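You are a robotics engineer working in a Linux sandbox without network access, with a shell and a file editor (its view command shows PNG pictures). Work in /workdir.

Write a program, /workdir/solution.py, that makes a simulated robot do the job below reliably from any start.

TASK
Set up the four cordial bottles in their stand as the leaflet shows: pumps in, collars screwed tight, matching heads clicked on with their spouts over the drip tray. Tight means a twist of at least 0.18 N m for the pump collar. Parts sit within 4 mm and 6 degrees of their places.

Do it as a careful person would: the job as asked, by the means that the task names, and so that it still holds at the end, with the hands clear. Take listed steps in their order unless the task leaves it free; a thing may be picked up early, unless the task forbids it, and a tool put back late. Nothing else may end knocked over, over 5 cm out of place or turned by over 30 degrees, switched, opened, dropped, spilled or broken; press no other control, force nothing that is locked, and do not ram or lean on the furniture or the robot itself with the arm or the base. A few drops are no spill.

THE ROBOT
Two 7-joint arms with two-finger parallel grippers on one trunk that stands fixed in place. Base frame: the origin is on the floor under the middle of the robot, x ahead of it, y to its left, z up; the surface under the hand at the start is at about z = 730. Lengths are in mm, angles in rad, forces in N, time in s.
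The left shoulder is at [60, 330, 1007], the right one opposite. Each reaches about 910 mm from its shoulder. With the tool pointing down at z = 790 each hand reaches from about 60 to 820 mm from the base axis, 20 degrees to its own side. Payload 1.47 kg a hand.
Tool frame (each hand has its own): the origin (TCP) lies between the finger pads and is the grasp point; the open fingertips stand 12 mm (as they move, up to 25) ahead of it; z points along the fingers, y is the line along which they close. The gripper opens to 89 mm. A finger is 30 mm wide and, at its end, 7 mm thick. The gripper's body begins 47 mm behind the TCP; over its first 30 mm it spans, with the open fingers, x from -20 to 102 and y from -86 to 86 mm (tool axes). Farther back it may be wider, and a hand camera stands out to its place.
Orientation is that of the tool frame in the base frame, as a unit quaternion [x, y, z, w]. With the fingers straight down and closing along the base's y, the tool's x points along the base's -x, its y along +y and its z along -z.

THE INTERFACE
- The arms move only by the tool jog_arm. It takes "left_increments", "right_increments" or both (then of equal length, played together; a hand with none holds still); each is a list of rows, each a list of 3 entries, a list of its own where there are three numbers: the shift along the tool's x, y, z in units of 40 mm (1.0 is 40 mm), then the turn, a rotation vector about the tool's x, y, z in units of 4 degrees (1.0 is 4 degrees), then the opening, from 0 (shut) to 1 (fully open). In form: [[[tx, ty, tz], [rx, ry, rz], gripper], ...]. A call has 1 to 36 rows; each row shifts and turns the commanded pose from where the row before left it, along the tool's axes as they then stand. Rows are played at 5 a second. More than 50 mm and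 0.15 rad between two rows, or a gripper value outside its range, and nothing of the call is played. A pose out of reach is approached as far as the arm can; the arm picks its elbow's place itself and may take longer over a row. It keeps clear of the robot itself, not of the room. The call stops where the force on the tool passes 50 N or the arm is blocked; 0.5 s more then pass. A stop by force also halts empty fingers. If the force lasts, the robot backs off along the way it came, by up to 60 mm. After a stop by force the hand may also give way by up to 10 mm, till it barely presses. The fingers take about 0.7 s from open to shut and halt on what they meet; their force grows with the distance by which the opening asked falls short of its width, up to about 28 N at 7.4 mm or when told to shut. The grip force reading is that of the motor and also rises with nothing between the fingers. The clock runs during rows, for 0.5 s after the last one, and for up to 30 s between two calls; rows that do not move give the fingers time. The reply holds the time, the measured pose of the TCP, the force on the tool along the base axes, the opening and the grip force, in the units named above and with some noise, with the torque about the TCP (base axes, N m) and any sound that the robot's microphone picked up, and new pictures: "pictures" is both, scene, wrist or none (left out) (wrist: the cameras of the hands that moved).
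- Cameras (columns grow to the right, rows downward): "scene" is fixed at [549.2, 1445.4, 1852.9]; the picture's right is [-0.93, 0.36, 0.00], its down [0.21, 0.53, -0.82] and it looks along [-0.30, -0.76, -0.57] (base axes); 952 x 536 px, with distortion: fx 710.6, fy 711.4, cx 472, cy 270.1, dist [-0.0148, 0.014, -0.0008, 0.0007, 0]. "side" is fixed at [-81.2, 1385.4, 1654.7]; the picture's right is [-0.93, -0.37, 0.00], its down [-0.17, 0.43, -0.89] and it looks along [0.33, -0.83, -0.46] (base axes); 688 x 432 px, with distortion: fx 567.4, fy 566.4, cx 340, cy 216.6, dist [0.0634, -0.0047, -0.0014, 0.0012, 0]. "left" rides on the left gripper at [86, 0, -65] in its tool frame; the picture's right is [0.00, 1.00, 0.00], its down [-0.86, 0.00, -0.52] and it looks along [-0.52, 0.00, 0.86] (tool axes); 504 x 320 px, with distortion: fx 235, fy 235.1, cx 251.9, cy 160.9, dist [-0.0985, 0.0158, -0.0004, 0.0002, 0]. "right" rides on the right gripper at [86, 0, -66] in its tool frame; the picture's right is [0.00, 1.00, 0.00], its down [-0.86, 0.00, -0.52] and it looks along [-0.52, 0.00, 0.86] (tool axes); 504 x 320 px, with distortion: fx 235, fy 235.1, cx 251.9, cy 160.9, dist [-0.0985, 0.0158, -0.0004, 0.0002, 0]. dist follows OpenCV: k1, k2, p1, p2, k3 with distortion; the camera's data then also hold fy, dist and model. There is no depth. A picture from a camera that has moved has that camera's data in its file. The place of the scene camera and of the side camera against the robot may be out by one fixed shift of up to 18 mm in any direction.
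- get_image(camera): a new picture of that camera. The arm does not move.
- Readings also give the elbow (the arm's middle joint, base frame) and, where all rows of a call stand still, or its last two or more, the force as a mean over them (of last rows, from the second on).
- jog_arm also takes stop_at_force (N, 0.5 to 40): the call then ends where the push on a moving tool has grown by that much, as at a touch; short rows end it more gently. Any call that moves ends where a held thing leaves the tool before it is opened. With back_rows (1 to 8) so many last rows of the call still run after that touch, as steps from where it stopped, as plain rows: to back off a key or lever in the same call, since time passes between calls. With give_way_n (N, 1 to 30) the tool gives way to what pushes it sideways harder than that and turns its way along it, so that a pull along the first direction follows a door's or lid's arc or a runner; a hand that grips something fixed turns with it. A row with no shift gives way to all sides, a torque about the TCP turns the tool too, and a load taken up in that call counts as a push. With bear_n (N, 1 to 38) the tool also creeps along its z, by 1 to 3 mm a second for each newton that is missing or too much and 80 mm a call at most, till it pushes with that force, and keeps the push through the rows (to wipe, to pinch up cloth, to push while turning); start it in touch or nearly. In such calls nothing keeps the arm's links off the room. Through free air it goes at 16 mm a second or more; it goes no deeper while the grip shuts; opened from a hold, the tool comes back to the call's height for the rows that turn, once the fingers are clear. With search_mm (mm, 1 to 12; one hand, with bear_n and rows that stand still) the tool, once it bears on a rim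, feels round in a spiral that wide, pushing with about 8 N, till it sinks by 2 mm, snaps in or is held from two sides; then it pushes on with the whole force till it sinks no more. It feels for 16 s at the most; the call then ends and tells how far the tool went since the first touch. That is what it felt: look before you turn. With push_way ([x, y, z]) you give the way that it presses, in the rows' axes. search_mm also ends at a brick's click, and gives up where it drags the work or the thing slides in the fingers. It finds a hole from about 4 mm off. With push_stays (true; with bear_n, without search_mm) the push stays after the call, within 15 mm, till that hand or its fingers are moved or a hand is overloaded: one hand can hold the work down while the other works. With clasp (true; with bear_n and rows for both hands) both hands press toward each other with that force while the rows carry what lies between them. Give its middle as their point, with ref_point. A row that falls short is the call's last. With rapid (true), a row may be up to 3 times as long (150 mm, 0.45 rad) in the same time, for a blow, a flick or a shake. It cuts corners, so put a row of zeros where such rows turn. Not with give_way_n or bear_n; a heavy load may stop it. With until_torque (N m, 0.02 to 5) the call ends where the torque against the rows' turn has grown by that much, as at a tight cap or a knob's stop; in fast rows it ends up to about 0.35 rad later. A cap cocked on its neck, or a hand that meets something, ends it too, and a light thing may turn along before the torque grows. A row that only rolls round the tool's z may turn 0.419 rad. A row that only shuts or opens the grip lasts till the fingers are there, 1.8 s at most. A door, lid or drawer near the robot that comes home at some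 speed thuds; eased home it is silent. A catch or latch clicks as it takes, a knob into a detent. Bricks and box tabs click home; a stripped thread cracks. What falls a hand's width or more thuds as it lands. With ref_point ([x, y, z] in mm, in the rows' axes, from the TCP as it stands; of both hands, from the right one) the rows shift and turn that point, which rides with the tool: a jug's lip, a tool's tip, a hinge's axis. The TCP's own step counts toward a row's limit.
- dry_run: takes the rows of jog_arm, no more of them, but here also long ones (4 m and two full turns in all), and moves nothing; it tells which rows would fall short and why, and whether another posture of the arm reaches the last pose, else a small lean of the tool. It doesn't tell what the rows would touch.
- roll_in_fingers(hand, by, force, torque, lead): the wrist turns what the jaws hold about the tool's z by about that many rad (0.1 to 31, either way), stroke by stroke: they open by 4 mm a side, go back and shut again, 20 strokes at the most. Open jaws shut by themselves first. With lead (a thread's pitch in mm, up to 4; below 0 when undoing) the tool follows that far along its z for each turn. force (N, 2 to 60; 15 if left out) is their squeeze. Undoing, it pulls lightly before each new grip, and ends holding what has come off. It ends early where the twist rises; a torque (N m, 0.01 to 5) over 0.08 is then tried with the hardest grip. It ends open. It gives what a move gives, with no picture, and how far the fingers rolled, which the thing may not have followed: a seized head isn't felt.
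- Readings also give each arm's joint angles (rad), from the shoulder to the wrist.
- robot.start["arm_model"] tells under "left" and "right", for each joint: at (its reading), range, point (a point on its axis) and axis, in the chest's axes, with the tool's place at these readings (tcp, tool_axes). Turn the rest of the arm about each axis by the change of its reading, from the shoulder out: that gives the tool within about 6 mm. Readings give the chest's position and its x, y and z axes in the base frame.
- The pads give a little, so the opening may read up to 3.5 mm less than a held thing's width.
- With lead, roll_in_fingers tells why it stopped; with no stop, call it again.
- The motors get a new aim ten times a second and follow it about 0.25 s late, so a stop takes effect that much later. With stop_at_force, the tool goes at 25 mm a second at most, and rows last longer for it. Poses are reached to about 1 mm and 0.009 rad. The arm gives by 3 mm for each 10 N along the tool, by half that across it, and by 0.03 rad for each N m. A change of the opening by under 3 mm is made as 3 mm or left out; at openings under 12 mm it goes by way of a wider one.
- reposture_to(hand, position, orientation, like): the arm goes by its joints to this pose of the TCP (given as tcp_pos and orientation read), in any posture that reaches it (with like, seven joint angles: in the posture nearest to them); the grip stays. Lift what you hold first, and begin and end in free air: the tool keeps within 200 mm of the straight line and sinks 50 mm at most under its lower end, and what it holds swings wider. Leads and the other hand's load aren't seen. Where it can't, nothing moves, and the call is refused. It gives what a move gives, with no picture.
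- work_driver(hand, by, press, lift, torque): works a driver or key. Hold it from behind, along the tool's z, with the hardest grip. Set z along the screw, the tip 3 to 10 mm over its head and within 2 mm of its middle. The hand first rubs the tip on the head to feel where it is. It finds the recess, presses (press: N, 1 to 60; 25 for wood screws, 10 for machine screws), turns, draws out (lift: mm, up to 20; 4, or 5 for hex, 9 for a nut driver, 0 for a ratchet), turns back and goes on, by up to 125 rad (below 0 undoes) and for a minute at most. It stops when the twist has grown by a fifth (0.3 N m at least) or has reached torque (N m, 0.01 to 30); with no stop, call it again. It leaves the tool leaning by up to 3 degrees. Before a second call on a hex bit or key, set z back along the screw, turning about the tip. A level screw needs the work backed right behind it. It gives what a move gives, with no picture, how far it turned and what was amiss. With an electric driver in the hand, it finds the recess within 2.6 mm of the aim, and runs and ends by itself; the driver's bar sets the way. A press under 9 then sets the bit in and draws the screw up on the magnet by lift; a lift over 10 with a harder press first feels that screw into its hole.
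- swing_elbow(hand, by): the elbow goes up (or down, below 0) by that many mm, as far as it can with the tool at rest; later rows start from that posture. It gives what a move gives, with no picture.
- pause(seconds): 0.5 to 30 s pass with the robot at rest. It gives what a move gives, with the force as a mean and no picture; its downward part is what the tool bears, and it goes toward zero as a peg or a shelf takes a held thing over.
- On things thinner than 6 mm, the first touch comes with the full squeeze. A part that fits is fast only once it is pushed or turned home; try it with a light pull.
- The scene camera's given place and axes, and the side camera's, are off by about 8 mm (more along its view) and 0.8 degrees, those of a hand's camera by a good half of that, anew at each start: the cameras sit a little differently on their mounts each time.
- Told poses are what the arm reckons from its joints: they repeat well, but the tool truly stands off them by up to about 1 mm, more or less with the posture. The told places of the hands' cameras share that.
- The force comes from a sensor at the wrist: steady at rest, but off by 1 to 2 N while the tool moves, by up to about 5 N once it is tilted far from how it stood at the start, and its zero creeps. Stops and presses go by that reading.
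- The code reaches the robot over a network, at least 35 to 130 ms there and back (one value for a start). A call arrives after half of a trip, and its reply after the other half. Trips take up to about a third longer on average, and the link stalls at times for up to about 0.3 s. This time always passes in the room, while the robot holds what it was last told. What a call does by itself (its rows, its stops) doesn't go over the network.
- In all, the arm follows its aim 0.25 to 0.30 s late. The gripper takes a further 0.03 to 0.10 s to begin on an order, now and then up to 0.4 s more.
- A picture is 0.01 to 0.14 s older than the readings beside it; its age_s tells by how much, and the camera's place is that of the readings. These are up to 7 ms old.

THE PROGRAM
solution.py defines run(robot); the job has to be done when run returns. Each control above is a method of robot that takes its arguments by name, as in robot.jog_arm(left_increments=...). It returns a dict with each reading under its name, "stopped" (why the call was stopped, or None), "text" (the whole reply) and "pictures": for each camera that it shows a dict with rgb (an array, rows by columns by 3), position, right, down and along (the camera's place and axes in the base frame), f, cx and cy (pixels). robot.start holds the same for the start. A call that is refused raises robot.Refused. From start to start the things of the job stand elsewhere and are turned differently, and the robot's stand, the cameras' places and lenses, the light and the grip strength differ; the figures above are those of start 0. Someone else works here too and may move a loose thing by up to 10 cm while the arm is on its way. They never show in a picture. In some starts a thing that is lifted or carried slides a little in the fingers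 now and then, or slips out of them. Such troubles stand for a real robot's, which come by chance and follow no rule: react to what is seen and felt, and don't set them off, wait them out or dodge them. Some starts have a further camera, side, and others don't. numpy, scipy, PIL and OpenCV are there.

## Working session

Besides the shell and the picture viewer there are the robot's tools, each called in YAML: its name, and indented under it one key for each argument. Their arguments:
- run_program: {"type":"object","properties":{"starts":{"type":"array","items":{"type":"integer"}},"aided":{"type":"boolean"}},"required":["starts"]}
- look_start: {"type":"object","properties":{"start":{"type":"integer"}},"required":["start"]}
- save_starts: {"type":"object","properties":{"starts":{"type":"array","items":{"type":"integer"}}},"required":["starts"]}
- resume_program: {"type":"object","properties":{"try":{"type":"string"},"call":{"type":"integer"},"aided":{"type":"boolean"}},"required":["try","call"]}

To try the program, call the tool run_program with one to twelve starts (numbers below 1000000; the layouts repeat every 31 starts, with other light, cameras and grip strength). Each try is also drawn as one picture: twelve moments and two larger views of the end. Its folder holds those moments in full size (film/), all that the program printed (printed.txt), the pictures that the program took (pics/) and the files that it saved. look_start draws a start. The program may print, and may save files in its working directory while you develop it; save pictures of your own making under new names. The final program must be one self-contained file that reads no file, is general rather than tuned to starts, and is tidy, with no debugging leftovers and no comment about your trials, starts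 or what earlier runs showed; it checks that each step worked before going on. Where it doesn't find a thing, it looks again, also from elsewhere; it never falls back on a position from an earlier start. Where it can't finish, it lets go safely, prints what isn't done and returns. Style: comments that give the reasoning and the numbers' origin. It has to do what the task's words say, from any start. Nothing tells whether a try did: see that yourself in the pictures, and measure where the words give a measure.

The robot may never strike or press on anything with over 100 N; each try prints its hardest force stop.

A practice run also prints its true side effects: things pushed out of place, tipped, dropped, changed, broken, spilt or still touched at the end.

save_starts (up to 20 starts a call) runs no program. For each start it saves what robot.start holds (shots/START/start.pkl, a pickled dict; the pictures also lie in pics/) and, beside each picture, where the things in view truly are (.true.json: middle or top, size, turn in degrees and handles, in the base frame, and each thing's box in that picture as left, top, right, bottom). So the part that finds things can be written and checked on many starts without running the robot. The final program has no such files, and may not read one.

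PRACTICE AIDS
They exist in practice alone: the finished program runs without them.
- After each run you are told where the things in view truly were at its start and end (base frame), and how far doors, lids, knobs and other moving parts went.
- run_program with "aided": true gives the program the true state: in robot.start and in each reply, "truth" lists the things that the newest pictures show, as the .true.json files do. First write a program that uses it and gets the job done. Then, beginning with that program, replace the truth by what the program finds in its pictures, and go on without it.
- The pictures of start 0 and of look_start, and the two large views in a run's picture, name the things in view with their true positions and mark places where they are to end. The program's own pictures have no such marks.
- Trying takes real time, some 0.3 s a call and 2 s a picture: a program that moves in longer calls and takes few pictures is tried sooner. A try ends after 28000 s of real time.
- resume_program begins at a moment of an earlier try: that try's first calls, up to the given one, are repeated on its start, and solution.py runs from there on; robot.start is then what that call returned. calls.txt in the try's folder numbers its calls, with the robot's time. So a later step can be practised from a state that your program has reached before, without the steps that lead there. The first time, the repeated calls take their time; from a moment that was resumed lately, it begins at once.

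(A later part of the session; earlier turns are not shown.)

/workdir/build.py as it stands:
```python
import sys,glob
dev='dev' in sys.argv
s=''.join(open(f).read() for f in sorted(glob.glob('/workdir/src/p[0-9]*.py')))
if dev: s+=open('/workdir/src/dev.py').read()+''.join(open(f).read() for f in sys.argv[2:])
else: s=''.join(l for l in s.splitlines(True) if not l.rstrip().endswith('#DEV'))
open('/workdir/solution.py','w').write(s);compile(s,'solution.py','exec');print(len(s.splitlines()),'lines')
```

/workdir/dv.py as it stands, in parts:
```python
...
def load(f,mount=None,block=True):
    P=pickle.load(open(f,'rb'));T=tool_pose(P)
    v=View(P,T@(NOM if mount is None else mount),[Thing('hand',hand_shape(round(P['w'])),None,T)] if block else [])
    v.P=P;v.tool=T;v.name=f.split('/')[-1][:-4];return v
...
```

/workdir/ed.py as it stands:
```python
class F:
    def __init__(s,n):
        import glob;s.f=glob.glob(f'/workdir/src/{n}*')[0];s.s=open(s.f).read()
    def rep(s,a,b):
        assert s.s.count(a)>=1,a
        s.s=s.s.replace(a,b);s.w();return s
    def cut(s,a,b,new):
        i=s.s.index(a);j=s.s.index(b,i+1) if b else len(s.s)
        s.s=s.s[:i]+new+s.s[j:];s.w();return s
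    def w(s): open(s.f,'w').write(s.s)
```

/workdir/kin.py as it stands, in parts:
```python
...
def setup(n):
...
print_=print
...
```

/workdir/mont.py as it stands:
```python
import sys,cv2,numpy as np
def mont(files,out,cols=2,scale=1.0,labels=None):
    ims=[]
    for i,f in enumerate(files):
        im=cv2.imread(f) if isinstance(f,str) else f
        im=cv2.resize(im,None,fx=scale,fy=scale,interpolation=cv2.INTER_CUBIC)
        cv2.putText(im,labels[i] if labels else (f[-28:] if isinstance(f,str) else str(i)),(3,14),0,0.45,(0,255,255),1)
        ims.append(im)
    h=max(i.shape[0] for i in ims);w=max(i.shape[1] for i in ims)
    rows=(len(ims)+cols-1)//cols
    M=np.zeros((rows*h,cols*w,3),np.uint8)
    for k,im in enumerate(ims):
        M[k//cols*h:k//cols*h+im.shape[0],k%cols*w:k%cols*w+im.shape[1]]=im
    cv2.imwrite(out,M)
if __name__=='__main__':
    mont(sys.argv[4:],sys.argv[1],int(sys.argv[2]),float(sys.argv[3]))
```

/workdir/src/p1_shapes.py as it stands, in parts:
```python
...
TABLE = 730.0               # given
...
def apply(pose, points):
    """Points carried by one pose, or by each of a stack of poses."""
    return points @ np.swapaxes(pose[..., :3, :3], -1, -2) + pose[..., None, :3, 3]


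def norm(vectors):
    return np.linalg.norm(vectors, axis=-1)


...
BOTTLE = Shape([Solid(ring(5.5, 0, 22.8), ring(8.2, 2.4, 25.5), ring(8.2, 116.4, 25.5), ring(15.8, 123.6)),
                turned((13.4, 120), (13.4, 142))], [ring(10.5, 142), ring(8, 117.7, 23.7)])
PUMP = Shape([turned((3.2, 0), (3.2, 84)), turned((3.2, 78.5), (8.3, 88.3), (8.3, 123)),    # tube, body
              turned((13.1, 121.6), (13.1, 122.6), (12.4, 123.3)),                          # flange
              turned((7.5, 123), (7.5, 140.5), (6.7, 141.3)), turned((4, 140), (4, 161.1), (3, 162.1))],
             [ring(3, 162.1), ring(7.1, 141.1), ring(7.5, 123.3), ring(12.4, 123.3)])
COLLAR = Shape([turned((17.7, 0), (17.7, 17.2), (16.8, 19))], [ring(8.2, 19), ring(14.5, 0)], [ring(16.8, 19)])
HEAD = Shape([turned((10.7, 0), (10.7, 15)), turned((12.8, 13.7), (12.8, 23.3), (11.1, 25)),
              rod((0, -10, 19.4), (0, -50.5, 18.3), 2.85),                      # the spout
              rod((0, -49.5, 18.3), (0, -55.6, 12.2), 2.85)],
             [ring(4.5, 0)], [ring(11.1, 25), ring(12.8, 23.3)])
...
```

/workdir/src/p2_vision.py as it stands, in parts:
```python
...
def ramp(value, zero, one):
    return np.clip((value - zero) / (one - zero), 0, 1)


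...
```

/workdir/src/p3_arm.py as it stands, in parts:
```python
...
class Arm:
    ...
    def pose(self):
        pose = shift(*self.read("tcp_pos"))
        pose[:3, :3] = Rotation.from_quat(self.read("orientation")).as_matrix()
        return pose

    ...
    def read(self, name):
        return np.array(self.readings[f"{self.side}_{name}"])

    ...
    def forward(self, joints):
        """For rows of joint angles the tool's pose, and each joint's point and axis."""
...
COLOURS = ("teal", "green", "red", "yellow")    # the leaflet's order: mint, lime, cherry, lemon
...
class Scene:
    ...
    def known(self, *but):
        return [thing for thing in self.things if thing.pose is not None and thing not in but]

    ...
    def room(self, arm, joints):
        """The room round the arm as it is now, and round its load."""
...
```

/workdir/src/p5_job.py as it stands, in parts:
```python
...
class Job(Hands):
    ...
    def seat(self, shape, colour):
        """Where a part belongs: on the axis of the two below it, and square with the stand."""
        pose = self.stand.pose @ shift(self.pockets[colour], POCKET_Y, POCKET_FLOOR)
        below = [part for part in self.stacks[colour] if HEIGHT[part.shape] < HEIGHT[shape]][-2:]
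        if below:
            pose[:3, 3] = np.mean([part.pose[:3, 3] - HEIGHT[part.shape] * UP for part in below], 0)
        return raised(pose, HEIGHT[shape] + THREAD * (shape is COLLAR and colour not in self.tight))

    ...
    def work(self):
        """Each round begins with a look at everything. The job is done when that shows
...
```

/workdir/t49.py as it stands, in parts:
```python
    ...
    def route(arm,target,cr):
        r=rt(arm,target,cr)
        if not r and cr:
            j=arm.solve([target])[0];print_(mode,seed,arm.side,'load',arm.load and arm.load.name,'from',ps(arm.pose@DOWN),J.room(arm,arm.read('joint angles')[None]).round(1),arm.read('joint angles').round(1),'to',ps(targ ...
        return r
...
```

```bash
cd /workdir && python3 - <<'EOF'
from ed import F
F('p3').cut('''        """How bad it would be to lose a load''','''    def route(''','''        """How bad it would be to lose a load with these points. It tumbles about as far as it falls or is tall.
        The table's edge is some 290 before the rack, and from the rack on a hand finds little room."""
        height, inside = points[..., 2].min(-1) - TABLE, points[..., 0].mean(-1) - self.rack.pose[0, 3] + 290
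        tumble = np.maximum(height, 1.2 * np.ptp(points[..., 2], axis=-1)).clip(80, 180)
        return ramp(height, 70, 200) + 6 * ramp(inside / tumble, 1, -0.3) + 2 * ramp(inside, 200, 290)

''')
F('p5').rep('''            for colour in self.order or COLOURS:
''','''            for colour in self.orders[level]:
''').rep('''        self.order = []                                     # the colours, as they are taken in each step
''','''        self.orders = [list(COLOURS) for _ in range(4)]     # the colours, as they are taken in each step
''').rep('''            # The pockets farthest from the small parts come first, while there is most choice.
            self.order = sorted(COLOURS, key=lambda c: -norm(self.seat(BOTTLE, c)[:3, 3] - self.arms[1].pivots[0]))
''','''            # The far pockets come first, while the way is open and there is most choice.
            # The bottles come from the left, the other parts from the right.
            for order, arm in zip(self.orders, self.arms + 2 * self.arms[1:]):
                order.sort(key=lambda colour: -norm(self.seat(BOTTLE, colour)[:3, 3] - arm.pivots[0]))
''').rep('''                if colour and not any(arm.load for arm in self.arms):   # the others may clear the way
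                    self.order.remove(colour)
                    self.order.append(colour)
''','''                if not any(arm.load for arm in self.arms):
                    for order in self.orders:       # the other colours go first, and may clear the way
                        order.sort(key=lambda other: other == colour)
''')
EOF
sed -i 's/J\.order\b/J.orders[level]/g' t44.py; python3 build.py dev; cat > t50.py <<'EOF'
# plot the carried paths of a kinematic run from above
exec(open('kin.py').read().split("if __name__=='__main__':\n  for n")[0])
for n in map(int,sys.argv[1:]):
    OUT=[];t0=time.time();J,R=setup(n);im=np.full((330,560,3),255,np.uint8);x0=J.rack.pose[0,3]
    px=lambda p:np.int32(np.c_[(620-p[:,1])/2,(x0+280-p[:,0])/2])
    cv2.line(im,(0,285),(600,285),(0,0,0))
    for t in J.known(): cv2.polylines(im,[cv2.convexHull(px(apply(t.pose,t.shape.points)))],1,(150,150,150))
    for a in J.arms:
        def carry(j,a=a,f=a.carry):
            P=a.forward(np.linspace(a.read('joint angles'),j,12))[0]@a.hold
            cv2.polylines(im,[px(P[:,:3,3])],0,{BOTTLE:(0,150,0),PUMP:(255,0,0),COLLAR:(0,0,0),HEAD:(0,0,255)}[a.load.shape],1,cv2.LINE_AA);f(j)
        a.carry=carry
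    try: J.work()
    except Mishap as e: OUT.append('CRASH %s'%e)
    print_(n,'%.0fs'%(time.time()-t0),R.n,' '.join(OUT),flush=True);cv2.imwrite('v/path%d.png'%n,im)
EOF
(python3 t50.py 0 2 4 6 8 10 12 14 16 18 20 22 24 26 28 30 > /tmp/a.txt 2>&1 &  python3 t50.py 13 19 27 25 15 1 3 5 7 9 11 17 21 23 29 > /tmp/b.txt 2>&1 &) ; sleep 570; cut -c1-200 /tmp/a.txt /tmp/b.txt; python3 -c "
from mont import mont
L=[2,6,8,13,19,27,25,15,4];mont(['v/path%d.png'%n for n in L],'v/a.png',3,1,list(map(str,L)))"
```

```text
1987 lines
0 76s 385 yB:l0 rB:l0 gB:l0 tB:l0 P:r9 P:r9 P:r9 P:r9 C:r10 C:r13 C:r16 C:r20 yH:r2 rH:l1 gH:r0 tH:r0
2 95s 451 tB:l0 gB:l0 rB:l0 yB:l0 P:r11 P:r11 P:r9 P:r9 C:l10 C:r13 C:r20 C:l25 tH:l0 gH:r0 rH:r4 MISHAP no yellow head is to be seen MISHAP no yellow head is to be seen MISHAP no yellow head is to be
4 72s 384 yB:l0 rB:l1 gB:l0 tB:l0 P:l15 P:r15 P:r11 P:r11 C:l10 C:l11 C:l13 C:r13 tH:l0 gH:r7 rH:l0 yH:l1
6 82s 430 tB:l0 gB:l0 rB:l0 yB:l0 P:r11 P:r11 P:r9 P:r9 C:r13 C:r20 C:r21 slide R:r0 C:r15 tH:l5 gH:r5 rH:l1 yH:r0
8 70s 436 yB:r0 rB:l0 gB:l0 tB:l1 P:r11 P:r11 P:r9 P:r9 C:l10 C:l10 C:r10 C:l15 tH:l0 gH:r0 rH:r0 MISHAP no yellow head is to be seen MISHAP no yellow head is to be seen MISHAP no yellow head is to be
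10 64s 466 slide S:l0 yB:r3 rB:l0 gB:l1 tB:l0 P:r15 P:r15 P:r11 P:r11 C:r17 C:r13 C:r19 rH:l0 set_down slide R:r0 C:r13 tH:l6 gH:r3 rH:r3 yH:r1
12 66s 433 tB:l0 gB:r4 rB:l0 yB:l0 P:r9 P:r9 P:r9 P:r9 C:l10 C:r10 C:l11 C:l16 tH:r0 gH:l4 rH:l1 MISHAP no yellow head is to be seen MISHAP no yellow head is to be seen MISHAP no yellow head is to be 
13 76s 446 yB:l0 rB:l1 gB:l1 tB:l0 P:l11 P:r11 P:r9 P:r9 C:l10 C:r10 C:r16 C:r20 tH:l0 gH:r0 rH:l1 MISHAP no yellow head is to be seen MISHAP no yellow head is to be seen MISHAP no yellow head is to b
19 81s 429 yB:l0 rB:l0 gB:l0 tB:l1 P:r11 P:r9 P:r9 P:r9 C:r10 C:r11 C:l15 C:r20 tH:l1 gH:l3 rH:l1 MISHAP no yellow head is to be seen MISHAP no yellow head is to be seen MISHAP no yellow head is to be
27 72s 439 yB:r0 rB:l0 gB:l1 tB:l0 P:r11 P:r9 P:r9 P:r9 C:r11 C:l15 C:r16 C:r21 tH:l0 gH:r4 rH:l1 MISHAP no yellow head is to be seen MISHAP no yellow head is to be seen MISHAP no yellow head is to be
25 76s 441 yB:l0 rB:l0 gB:l0 tB:l1 P:r15 P:r11 P:r11 P:r9 C:l11 C:r13 C:r17 C:r19 tH:l0 gH:r4 rH:l0 MISHAP no yellow head is to be seen MISHAP no yellow head is to be seen MISHAP no yellow head is to 
15 85s 433 tB:l0 gB:l0 rB:l0 yB:l0 P:r11 P:r9 P:r9 P:r9 C:l10 C:r10 C:l15 C:r16 tH:l1 gH:r1 rH:l1 MISHAP no yellow head is to be seen MISHAP no yellow head is to be seen MISHAP no yellow head is to be
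1 59s 440 yB:r0 rB:l0 gB:l0 tB:l0 P:r11 P:r9 P:r9 P:r9 C:r10 C:r11 C:r14 C:r21 MISHAP no yellow head is to be seen rH:r6 gH:r1 tH:r0 MISHAP no yellow head is to be seen MISHAP no yellow head is to be 
3 85s 466 yB:r0 rB:r3 gB:l0 tB:l0 P:r15 P:r11 P:r11 P:r9 C:l13 C:r13 C:r13 slide R:r0 C:r18 tH:r35 set_down tH:l3 gH:r66 hand_over gH:l6 rH:r0 yH:r1
```

View /workdir/v/a.png

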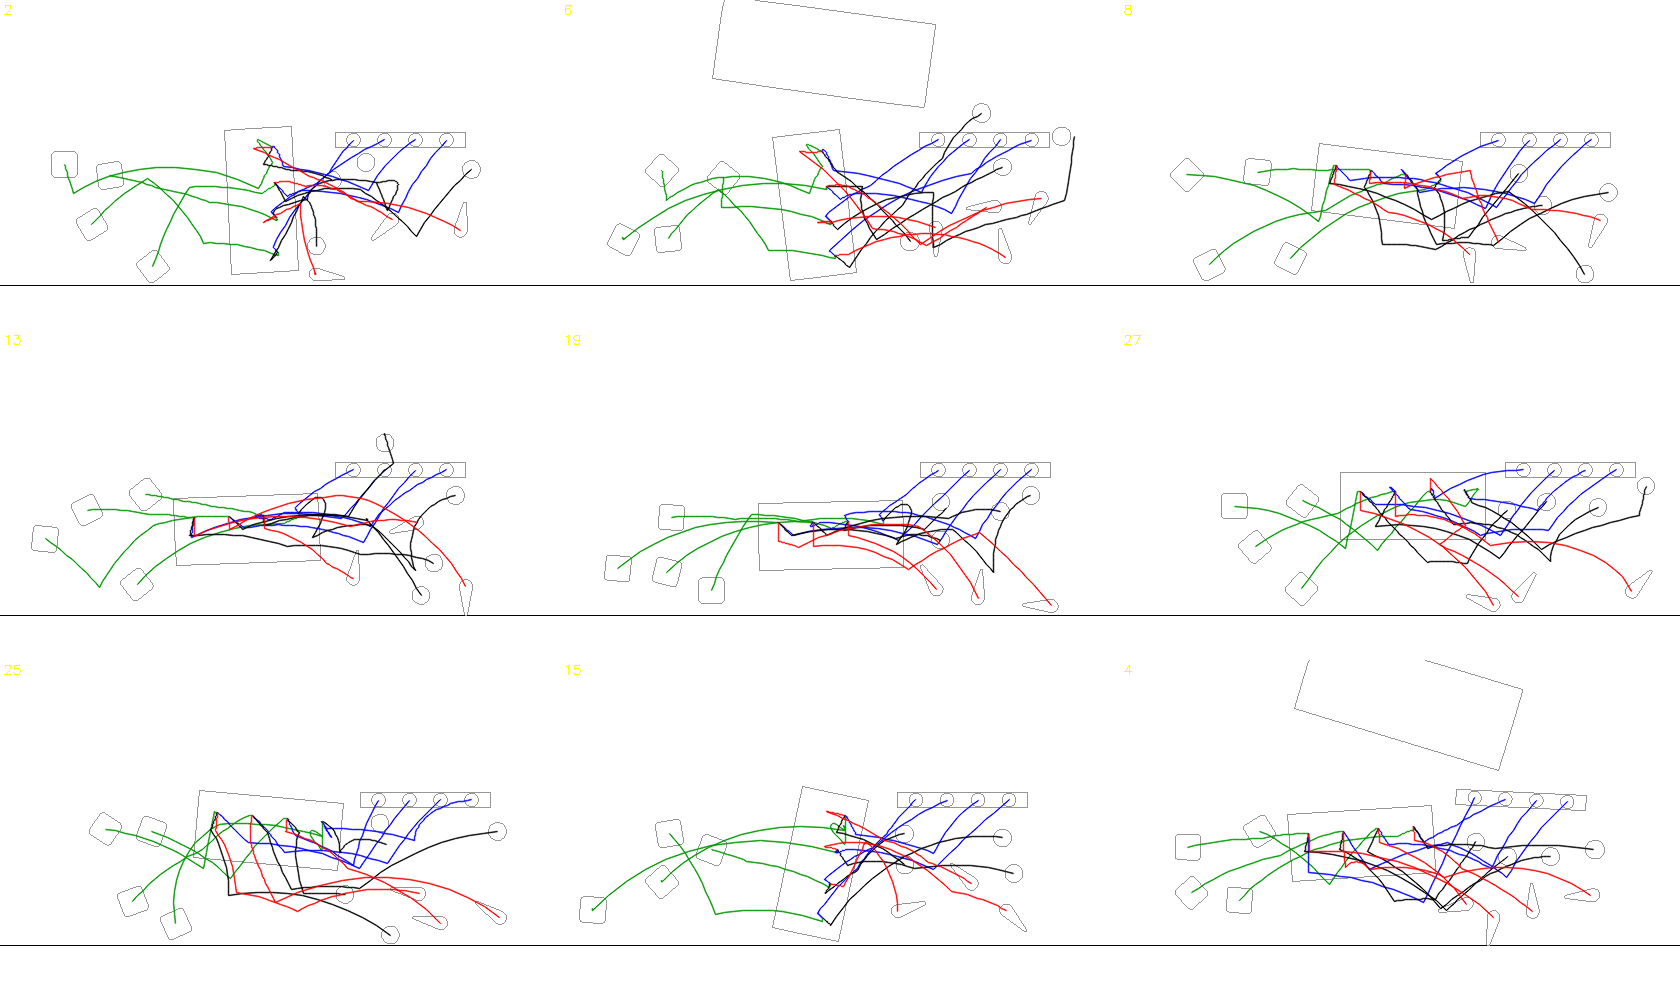

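```bash
cd /workdir; pgrep -f t50.py; cat /tmp/a.txt /tmp/b.txt | sed 's/ MISHAP no yellow head is to be seen//g' | sort -n | awk '$1==5||$1==7||$1==9||$1==11||$1==14||($1>15&&$1!=19&&$1!=25&&$1!=27)' | cut -c1-220
```

```text
15025
15026
5 67s 433 yB:l0 rB:l1 gB:l1 tB:l1 P:l15 P:r15 P:r15 P:r11 C:l10 C:l13 C:l13 C:r13 tH:l1 gH:r10 rH:l0
7 81s 399 tB:l0 gB:l0 rB:l0 yB:l0 P:l15 P:r15 P:r11 P:r11 C:l10 C:l13 C:l16 C:r19 tH:l1 gH:r23 rH:l1 yH:r1
9 63s 395 yB:l1 rB:l16 gB:l0 tB:l0 P:r11 P:r9 P:r9 P:r9 C:r10 C:l10 C:r13 C:l15 tH:l0 gH:r23 rH:l0 yH:r0
11 83s 447 yB:l0 rB:l0 gB:l1 tB:l1 P:l11 P:r11 P:l11 P:r9 C:l10 C:l13 C:l15 C:l17 tH:l0 gH:r13 rH:l1
14 80s 401 yB:l0 rB:l30 gB:l0 tB:l0 P:r11 P:r9 P:r9 P:r9 C:l10 C:r10 C:l14 C:r17 yH:l1 rH:r18 gH:r1 tH:r0
16 77s 410 yB:r0 rB:l0 gB:l0 tB:l4 P:r9 P:r9 P:r9 P:r9 C:l10 C:r11 C:r20 C:r21 tH:r22 gH:l6 rH:r21 yH:r0
17 71s 421 slide S:l0 tB:l0 gB:l0 rB:l0 yB:l0 P:r15 P:r15 P:r11 P:r11 C:l13 C:r13 C:r16 C:r20 tH:l4 gH:l7 rH:l0 yH:r0
18 63s 401 yB:l0 rB:l0 gB:l0 tB:r0 P:r11 P:r9 P:r9 P:r9 C:l10 C:r10 C:r10 C:r11 tH:l0 gH:r8 rH:r0 yH:r0
20 61s 437 yB:l0 rB:l0 gB:l0 tB:l0 P:r11 P:r9 P:r9 P:r9 C:r10 C:r10 C:r11 C:l13 tH:l0 gH:r0 rH:l1
22 74s 434 tB:l0 gB:l0 rB:l0 yB:l0 P:r15 P:r11 P:r9 P:r11 C:l13 C:r13 C:r15 C:r20 tH:l1 gH:r66 hand_over gH:l6 rH:l0 yH:l0
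```

```bash
cd /workdir; tail -n 12 /tmp/a.txt | cut -c1-200; echo; tail -n 12 /tmp/b.txt | cut -c1-200; ps aux | grep t50 | head; wc src/*.py
```

```text
8 70s 436 yB:r0 rB:l0 gB:l0 tB:l1 P:r11 P:r11 P:r9 P:r9 C:l10 C:l10 C:r10 C:l15 tH:l0 gH:r0 rH:r0 MISHAP no yellow head is to be seen MISHAP no yellow head is to be seen MISHAP no yellow head is to be
10 64s 466 slide S:l0 yB:r3 rB:l0 gB:l1 tB:l0 P:r15 P:r15 P:r11 P:r11 C:r17 C:r13 C:r19 rH:l0 set_down slide R:r0 C:r13 tH:l6 gH:r3 rH:r3 yH:r1
12 66s 433 tB:l0 gB:r4 rB:l0 yB:l0 P:r9 P:r9 P:r9 P:r9 C:l10 C:r10 C:l11 C:l16 tH:r0 gH:l4 rH:l1 MISHAP no yellow head is to be seen MISHAP no yellow head is to be seen MISHAP no yellow head is to be 
14 80s 401 yB:l0 rB:l30 gB:l0 tB:l0 P:r11 P:r9 P:r9 P:r9 C:l10 C:r10 C:l14 C:r17 yH:l1 rH:r18 gH:r1 tH:r0
16 77s 410 yB:r0 rB:l0 gB:l0 tB:l4 P:r9 P:r9 P:r9 P:r9 C:l10 C:r11 C:r20 C:r21 tH:r22 gH:l6 rH:r21 yH:r0
18 63s 401 yB:l0 rB:l0 gB:l0 tB:r0 P:r11 P:r9 P:r9 P:r9 C:l10 C:r10 C:r10 C:r11 tH:l0 gH:r8 rH:r0 yH:r0
20 61s 437 yB:l0 rB:l0 gB:l0 tB:l0 P:r11 P:r9 P:r9 P:r9 C:r10 C:r10 C:r11 C:l13 tH:l0 gH:r0 rH:l1 MISHAP no yellow head is to be seen MISHAP no yellow head is to be seen MISHAP no yellow head is to be
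22 74s 434 tB:l0 gB:l0 rB:l0 yB:l0 P:r15 P:r11 P:r9 P:r11 C:l13 C:r13 C:r15 C:r20 tH:l1 gH:r66 hand_over gH:l6 rH:l0 yH:l0
24 67s 386 tB:l0 gB:l0 rB:l0 yB:r0 P:r9 P:r9 P:r9 P:r9 C:r10 C:r13 C:r13 C:l20 tH:l1 gH:r4 rH:r1 yH:r0
26 76s 415 yB:r4 rB:l1 gB:l0 tB:l0 P:l9 P:r9 P:r9 P:r9 C:l10 C:l14 C:l15 C:r16 tH:l0 gH:l0 rH:r66 hand_over rH:l6 yH:l0
28 74s 410 yB:r0 rB:r3 gB:l0 tB:r0 P:r9 P:r9 P:r9 P:r9 C:r10 C:l14 C:r16 C:r18 yH:r10 rH:r6 gH:l6 tH:r4
30 74s 393 yB:r0 rB:l0 gB:l0 tB:l1 P:r9 P:r9 P:r9 P:r9 C:r10 C:l10 C:r11 C:r16 yH:l0 rH:r1 gH:r0 tH:r1

25 76s 441 yB:l0 rB:l0 gB:l0 tB:l1 P:r15 P:r11 P:r11 P:r9 C:l11 C:r13 C:r17 C:r19 tH:l0 gH:r4 rH:l0 MISHAP no yellow head is to be seen MISHAP no yellow head is to be seen MISHAP no yellow head is to 
15 85s 433 tB:l0 gB:l0 rB:l0 yB:l0 P:r11 P:r9 P:r9 P:r9 C:l10 C:r10 C:l15 C:r16 tH:l1 gH:r1 rH:l1 MISHAP no yellow head is to be seen MISHAP no yellow head is to be seen MISHAP no yellow head is to be
1 59s 440 yB:r0 rB:l0 gB:l0 tB:l0 P:r11 P:r9 P:r9 P:r9 C:r10 C:r11 C:r14 C:r21 MISHAP no yellow head is to be seen rH:r6 gH:r1 tH:r0 MISHAP no yellow head is to be seen MISHAP no yellow head is to be 
3 85s 466 yB:r0 rB:r3 gB:l0 tB:l0 P:r15 P:r11 P:r11 P:r9 C:l13 C:r13 C:r13 slide R:r0 C:r18 tH:r35 set_down tH:l3 gH:r66 hand_over gH:l6 rH:r0 yH:r1
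5 67s 433 yB:l0 rB:l1 gB:l1 tB:l1 P:l15 P:r15 P:r15 P:r11 C:l10 C:l13 C:l13 C:r13 tH:l1 gH:r10 rH:l0 MISHAP no yellow head is to be seen MISHAP no yellow head is to be seen MISHAP no yellow head is to
7 81s 399 tB:l0 gB:l0 rB:l0 yB:l0 P:l15 P:r15 P:r11 P:r11 C:l10 C:l13 C:l16 C:r19 tH:l1 gH:r23 rH:l1 yH:r1
9 63s 395 yB:l1 rB:l16 gB:l0 tB:l0 P:r11 P:r9 P:r9 P:r9 C:r10 C:l10 C:r13 C:l15 tH:l0 gH:r23 rH:l0 yH:r0
11 83s 447 yB:l0 rB:l0 gB:l1 tB:l1 P:l11 P:r11 P:l11 P:r9 C:l10 C:l13 C:l15 C:l17 tH:l0 gH:r13 rH:l1 MISHAP no yellow head is to be seen MISHAP no yellow head is to be seen MISHAP no yellow head is to
17 71s 421 slide S:l0 tB:l0 gB:l0 rB:l0 yB:l0 P:r15 P:r15 P:r11 P:r11 C:l13 C:r13 C:r16 C:r20 tH:l4 gH:l7 rH:l0 yH:r0
21 69s 422 slide S:l0 yB:l3 rB:l0 gB:l0 tB:l10 P:r15 P:r15 P:r11 P:r11 C:l13 C:r13 C:l14 C:r16 tH:l3 gH:r7 rH:r17 yH:r0
23 66s 423 yB:l0 rB:l0 gB:l0 tB:l0 P:l11 P:r15 P:r11 P:r11 C:l10 C:l13 C:r13 C:l16 tH:l0 gH:l4 rH:l0 MISHAP no yellow head is to be seen MISHAP no yellow head is to be seen MISHAP no yellow head is to
29 77s 461 slide S:l0 yB:l0 rB:l0 gB:l0 tB:l1 P:l15 P:r15 P:r11 P:r11 C:l10 C:r19 C:r22 rH:l0 set_down slide R:r0 C:r13 tH:l0 gH:r14 rH:l2 yH:r4
agent    15079  0.0  0.0   4320  2588 ?        S    02:53   0:00 grep t50
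    86    688   5306 src/dev.py
   232   1301   9755 src/p1_shapes.py
   422   2775  21866 src/p2_vision.py
   553   3786  30780 src/p3_arm.py
   290   2077  16659 src/p4_hands.py
   404   2462  21933 src/p5_job.py
  1987  13089 106299 total
```

```bash
cd /workdir; cat src/p1_shapes.py
```

```text
"""Set up four cordial bottles in their stand: bottles, pumps, collars, heads.

Every thing has a measured model made of convex solids. The same models are
fitted to the edges in the hand cameras' pictures and are used to keep the hands
clear of their surroundings. Lengths are in mm; poses are 4 x 4 matrices.
"""
import collections
import functools
import heapq
import itertools

import cv2
import numpy as np
from scipy.spatial import ConvexHull
from scipy.spatial.transform import Rotation

TABLE = 730.0               # given
MAT = TABLE + 6.0           # top of the two grey mats that the parts come on
UP = np.array([0.0, 0.0, 1.0])


# ---------------------------------------------------------------- poses

def shift(x=0.0, y=0.0, z=0.0):
    pose = np.eye(4)
    pose[:3, 3] = x, y, z
    return pose


def turn(axis, degrees):
    pose = np.eye(4)
    pose[:3, :3] = Rotation.from_euler(axis, degrees, degrees=True).as_matrix()
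    return pose


def from_step(step):
    """The pose for six numbers: a shift and a rotation vector."""
    pose = shift(*step[:3])
    pose[:3, :3] = cv2.Rodrigues(np.asarray(step[3:], float))[0]
    return pose


def to_step(pose):
    return np.r_[pose[:3, 3], Rotation.from_matrix(pose[:3, :3]).as_rotvec()]


def inv(pose):
    return np.linalg.inv(pose)


def apply(pose, points):
    """Points carried by one pose, or by each of a stack of poses."""
    return points @ np.swapaxes(pose[..., :3, :3], -1, -2) + pose[..., None, :3, 3]


def norm(vectors):
    return np.linalg.norm(vectors, axis=-1)


def yaw_of(pose):
    return np.degrees(np.arctan2(pose[1, 0], pose[0, 0]))


def tilt_of(pose):
    return np.degrees(np.arccos(np.clip(pose[2, 2], -1, 1)))


def raised(pose, height, way=UP):
    return shift(*(height * way)) @ pose


def wrap(degrees, period=360.0):
    return (degrees + period / 2) % period - period / 2


DOWN = turn("y", 180)       # fingers down, the camera on the robot's side


# ---------------------------------------------------------------- shapes

class Solid:
    """A convex piece: its corner points and the planes that bound it."""

    def __init__(self, *points):
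        self.points = np.vstack(points).astype(float)
        self.planes = np.unique(ConvexHull(self.points).equations.round(3), axis=0)


def ring(radius, z, half=0.0):
    """A circle, or a square of that half width whose corners have the radius."""
    angle = (np.arange(32) + 0.5) * np.pi / 16
    way = np.c_[np.cos(angle), np.sin(angle)]
    return np.c_[radius * way + max(half - radius, 0) * np.sign(way), np.full(32, z)]


def turned(*profile):
    return Solid(*(ring(radius, z) for radius, z in profile))


def box(xs, ys, zs):
    return Solid(list(itertools.product(xs, ys, zs)))


def rectangle(xs, ys, z):
    return np.array([(xs[i], ys[j], z) for i, j in ((0, 0), (1, 0), (1, 1), (0, 1))], float)


def disc(centre, axis, radius):
    across = np.linalg.svd([axis])[2][1:]
    return centre + ring(radius, 0)[::2, :2] @ across


def rod(start, end, radius):
    axis = np.subtract(end, start)
    return Solid(disc(start, axis, radius), disc(end, axis, radius))


class Shape:
    """Solids, closed lines for the sharp edges that show inside their outline, and
    finer lines that only show in the hand."""

    def __init__(self, solids, lines=(), fine=()):
        self.solids, self.lines, self.fine = solids, lines, fine
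        self.points = np.vstack([solid.points for solid in solids])
        self.low, self.high = self.points.min(0), self.points.max(0)

    def skin(self):
        """Points about 9 mm apart on the surface, the corners among them."""
        points = [self.points]
        for solid in self.solids:
            for corners in solid.points[ConvexHull(solid.points).simplices]:
                n = int(norm(corners - np.roll(corners, 1, 0)).max() / 5) + 1
                shares = [(i, j, n - i - j) for i in range(n + 1) for j in range(n + 1 - i)]
                points.append(np.array(shares) @ corners / n)
        points = np.vstack(points)
        return np.vstack([points[np.unique(np.round(points / 9), axis=0, return_index=True)[1]],
                          self.points[np.unique(np.round(self.points / 4), axis=0, return_index=True)[1]]])

    def gap(self, points):
        """How far points are outside the shape at least; below zero inside it."""
        return np.min([(s.planes[:, :3] @ points.T + s.planes[:, 3:]).max(0) for s in self.solids], 0)

    def nearness(self, eye, points, grow):
        """For rays from the eye, the distance to the point over the distance at which
        they meet the grown shape: above 1 it hides the point, at 0 it is missed."""
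        rays, nearest = np.float32(points - eye).T, np.zeros(len(points))
        for solid in self.solids:
            outside = solid.planes[:, :3] @ eye + solid.planes[:, 3] - grow + 1e-5
            cuts = np.float32(solid.planes[:, :3] / -outside[:, None]) @ rays
            enter = cuts[outside > 0].min(0, initial=np.inf)
            leave = cuts[outside < 0].max(0, initial=0)
            nearest = np.maximum(nearest, np.where(enter > leave, enter, 0))
        return nearest


# The sizes below were measured in close, calibrated pictures of each thing.
# Each has its origin under the middle of its foot and z along its axis.
POCKET_X = (-105, -35, 35, 105)     # left to right, seen from the drip tray (-y)
POCKET_Y, POCKET_FLOOR, POCKET_RIM, TRAY = 27.5, 16, 56, 21.5
STAND = Shape([box((-144.1, 144.1), (-11.9, 67), (0, POCKET_RIM)),
               box((-144.1, 144.1), (-67, 0), (0, 16))],
              [rectangle((x - 26.8, x + 26.8), (0.1, 54.9), POCKET_RIM) for x in POCKET_X]
              + [rectangle((-134, 134), (-61.3, -17.5), TRAY)])
SLOT_X = (-93, -31, 31, 93)         # where the rack holds the pumps, 8 above its foot
RACK = Shape([box((-130, 130), (-15, 15), (108, 130)),
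              box((-130, -122), (-15, 15), (0, 109)), box((122, 130), (-15, 15), (0, 109))],
             [rectangle((-130, 130), (-15, 15), 130)])
LEAFLET_LEAN = shift(z=4) @ turn("x", -32)
LEAFLET = Shape([Solid(apply(LEAFLET_LEAN, box(     # many points, as some may be behind a camera
    np.linspace(-213, 213, 9), (0, 4), np.linspace(0, 310, 8)).points))])
BOTTLE = Shape([Solid(ring(5.5, 0, 22.8), ring(8.2, 2.4, 25.5), ring(8.2, 116.4, 25.5), ring(15.8, 123.6)),
                turned((13.4, 120), (13.4, 142))], [ring(10.5, 142), ring(8, 117.7, 23.7)])
PUMP = Shape([turned((3.2, 0), (3.2, 84)), turned((3.2, 78.5), (8.3, 88.3), (8.3, 123)),    # tube, body
              turned((13.1, 121.6), (13.1, 122.6), (12.4, 123.3)),                          # flange
              turned((7.5, 123), (7.5, 140.5), (6.7, 141.3)), turned((4, 140), (4, 161.1), (3, 162.1))],
             [ring(3, 162.1), ring(7.1, 141.1), ring(7.5, 123.3), ring(12.4, 123.3)])
COLLAR = Shape([turned((17.7, 0), (17.7, 17.2), (16.8, 19))], [ring(8.2, 19), ring(14.5, 0)], [ring(16.8, 19)])
HEAD = Shape([turned((10.7, 0), (10.7, 15)), turned((12.8, 13.7), (12.8, 23.3), (11.1, 25)),
              rod((0, -10, 19.4), (0, -50.5, 18.3), 2.85),                      # the spout
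              rod((0, -49.5, 18.3), (0, -55.6, 12.2), 2.85)],
             [ring(4.5, 0)], [ring(11.1, 25), ring(12.8, 23.3)])


def resting(shape, turned_by, span):
    """A way to rest, midway between table and mat height, and the span of yaws that differ."""
    return shift(z=TABLE + 3 - apply(turned_by, shape.points)[:, 2].min()) @ turned_by, span


RESTS = {
    STAND: [(shift(z=TABLE), 360)], LEAFLET: [(shift(z=TABLE), 360)], RACK: [(shift(z=MAT), 180)],
    BOTTLE: [resting(BOTTLE, shift(), 90), resting(BOTTLE, turn("x", 90), 360)],
    PUMP: [(shift(z=MAT + 8), 1), resting(PUMP, turn("y", 85.3), 360)],     # in the rack, or lying
    COLLAR: [resting(COLLAR, turn("y", a), span) for a, span in ((0, 1), (180, 0), (90, 360))],
    HEAD: [resting(HEAD, turn("yx", a), 360) for a in ((0, 0), (180, 0), (82, 10), (-82, 10))]}


def tip_of(width):
    """The fingertips' z: they swing on 55 mm links and stand at 12 when open."""
    return np.sqrt(55.0 ** 2 - (width / 2 - 9) ** 2) - 30.04


def finger_solids(width):
    """For each finger the pad, the plate behind it, the rib on that and the inner link."""
    y, tip, solids = width / 2, tip_of(width), []
    pad = ring(3, 0)[:, :2]
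    pad += np.sign(pad) * (11.6, 15.8) + (0, tip - 20.2)
    for side in (-1, 1):
        solids += [Solid(*(np.insert(pad, 1, side * (y + depth), 1) for depth in (0.1, 3))),
                   box((-15.8, 15.8), (side * (y + 1.9), side * (y + 7.05)), (tip - 39.3, tip - 2.5)),
                   box((-8, 8), (side * (y + 3), side * (y + 13.8)), (tip - 45, tip - 11.8)),
                   link(side, 13.1, (y + 11, tip - 46), (20, -76))]
    return solids


def link(side, half, *pivots):
    return Solid(*(disc((x, side * y, z), (1, 0, 0), 6.1) for x in (-half, half) for y, z in pivots))


@functools.lru_cache(None)
def hand_shape(width):
    """The whole hand at an opening in whole mm, in the tool frame."""
    swing = np.arcsin((width / 2 - 9) / 55) + 0.48
    solids = finger_solids(width) + [
        link(side, 7, (width / 2 + 11, tip_of(width) - 46), (35, -91),
             (35 + 49 * np.sin(swing), -91 + 49 * np.cos(swing))) for side in (-1, 1)]
    body = Solid(*(rectangle((-x, x), (-y, y), z) for x, y, z in (
        (25, 35, -47), (14, 51, -47), (37, 22, -125), (22, 50, -125))), ring(41, -160))
    plug = box((-54, -30), (-16, 16), (-120, -82))
    camera = box((-12, 12), (-12, 12), (-12, 12)).points
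    return Shape(solids + [body, plug, rod((30, 0, -122), (85, 0, -86), 6),
                           Solid(apply(shift(90, 0, -83) @ turn("y", -31), camera))])
```

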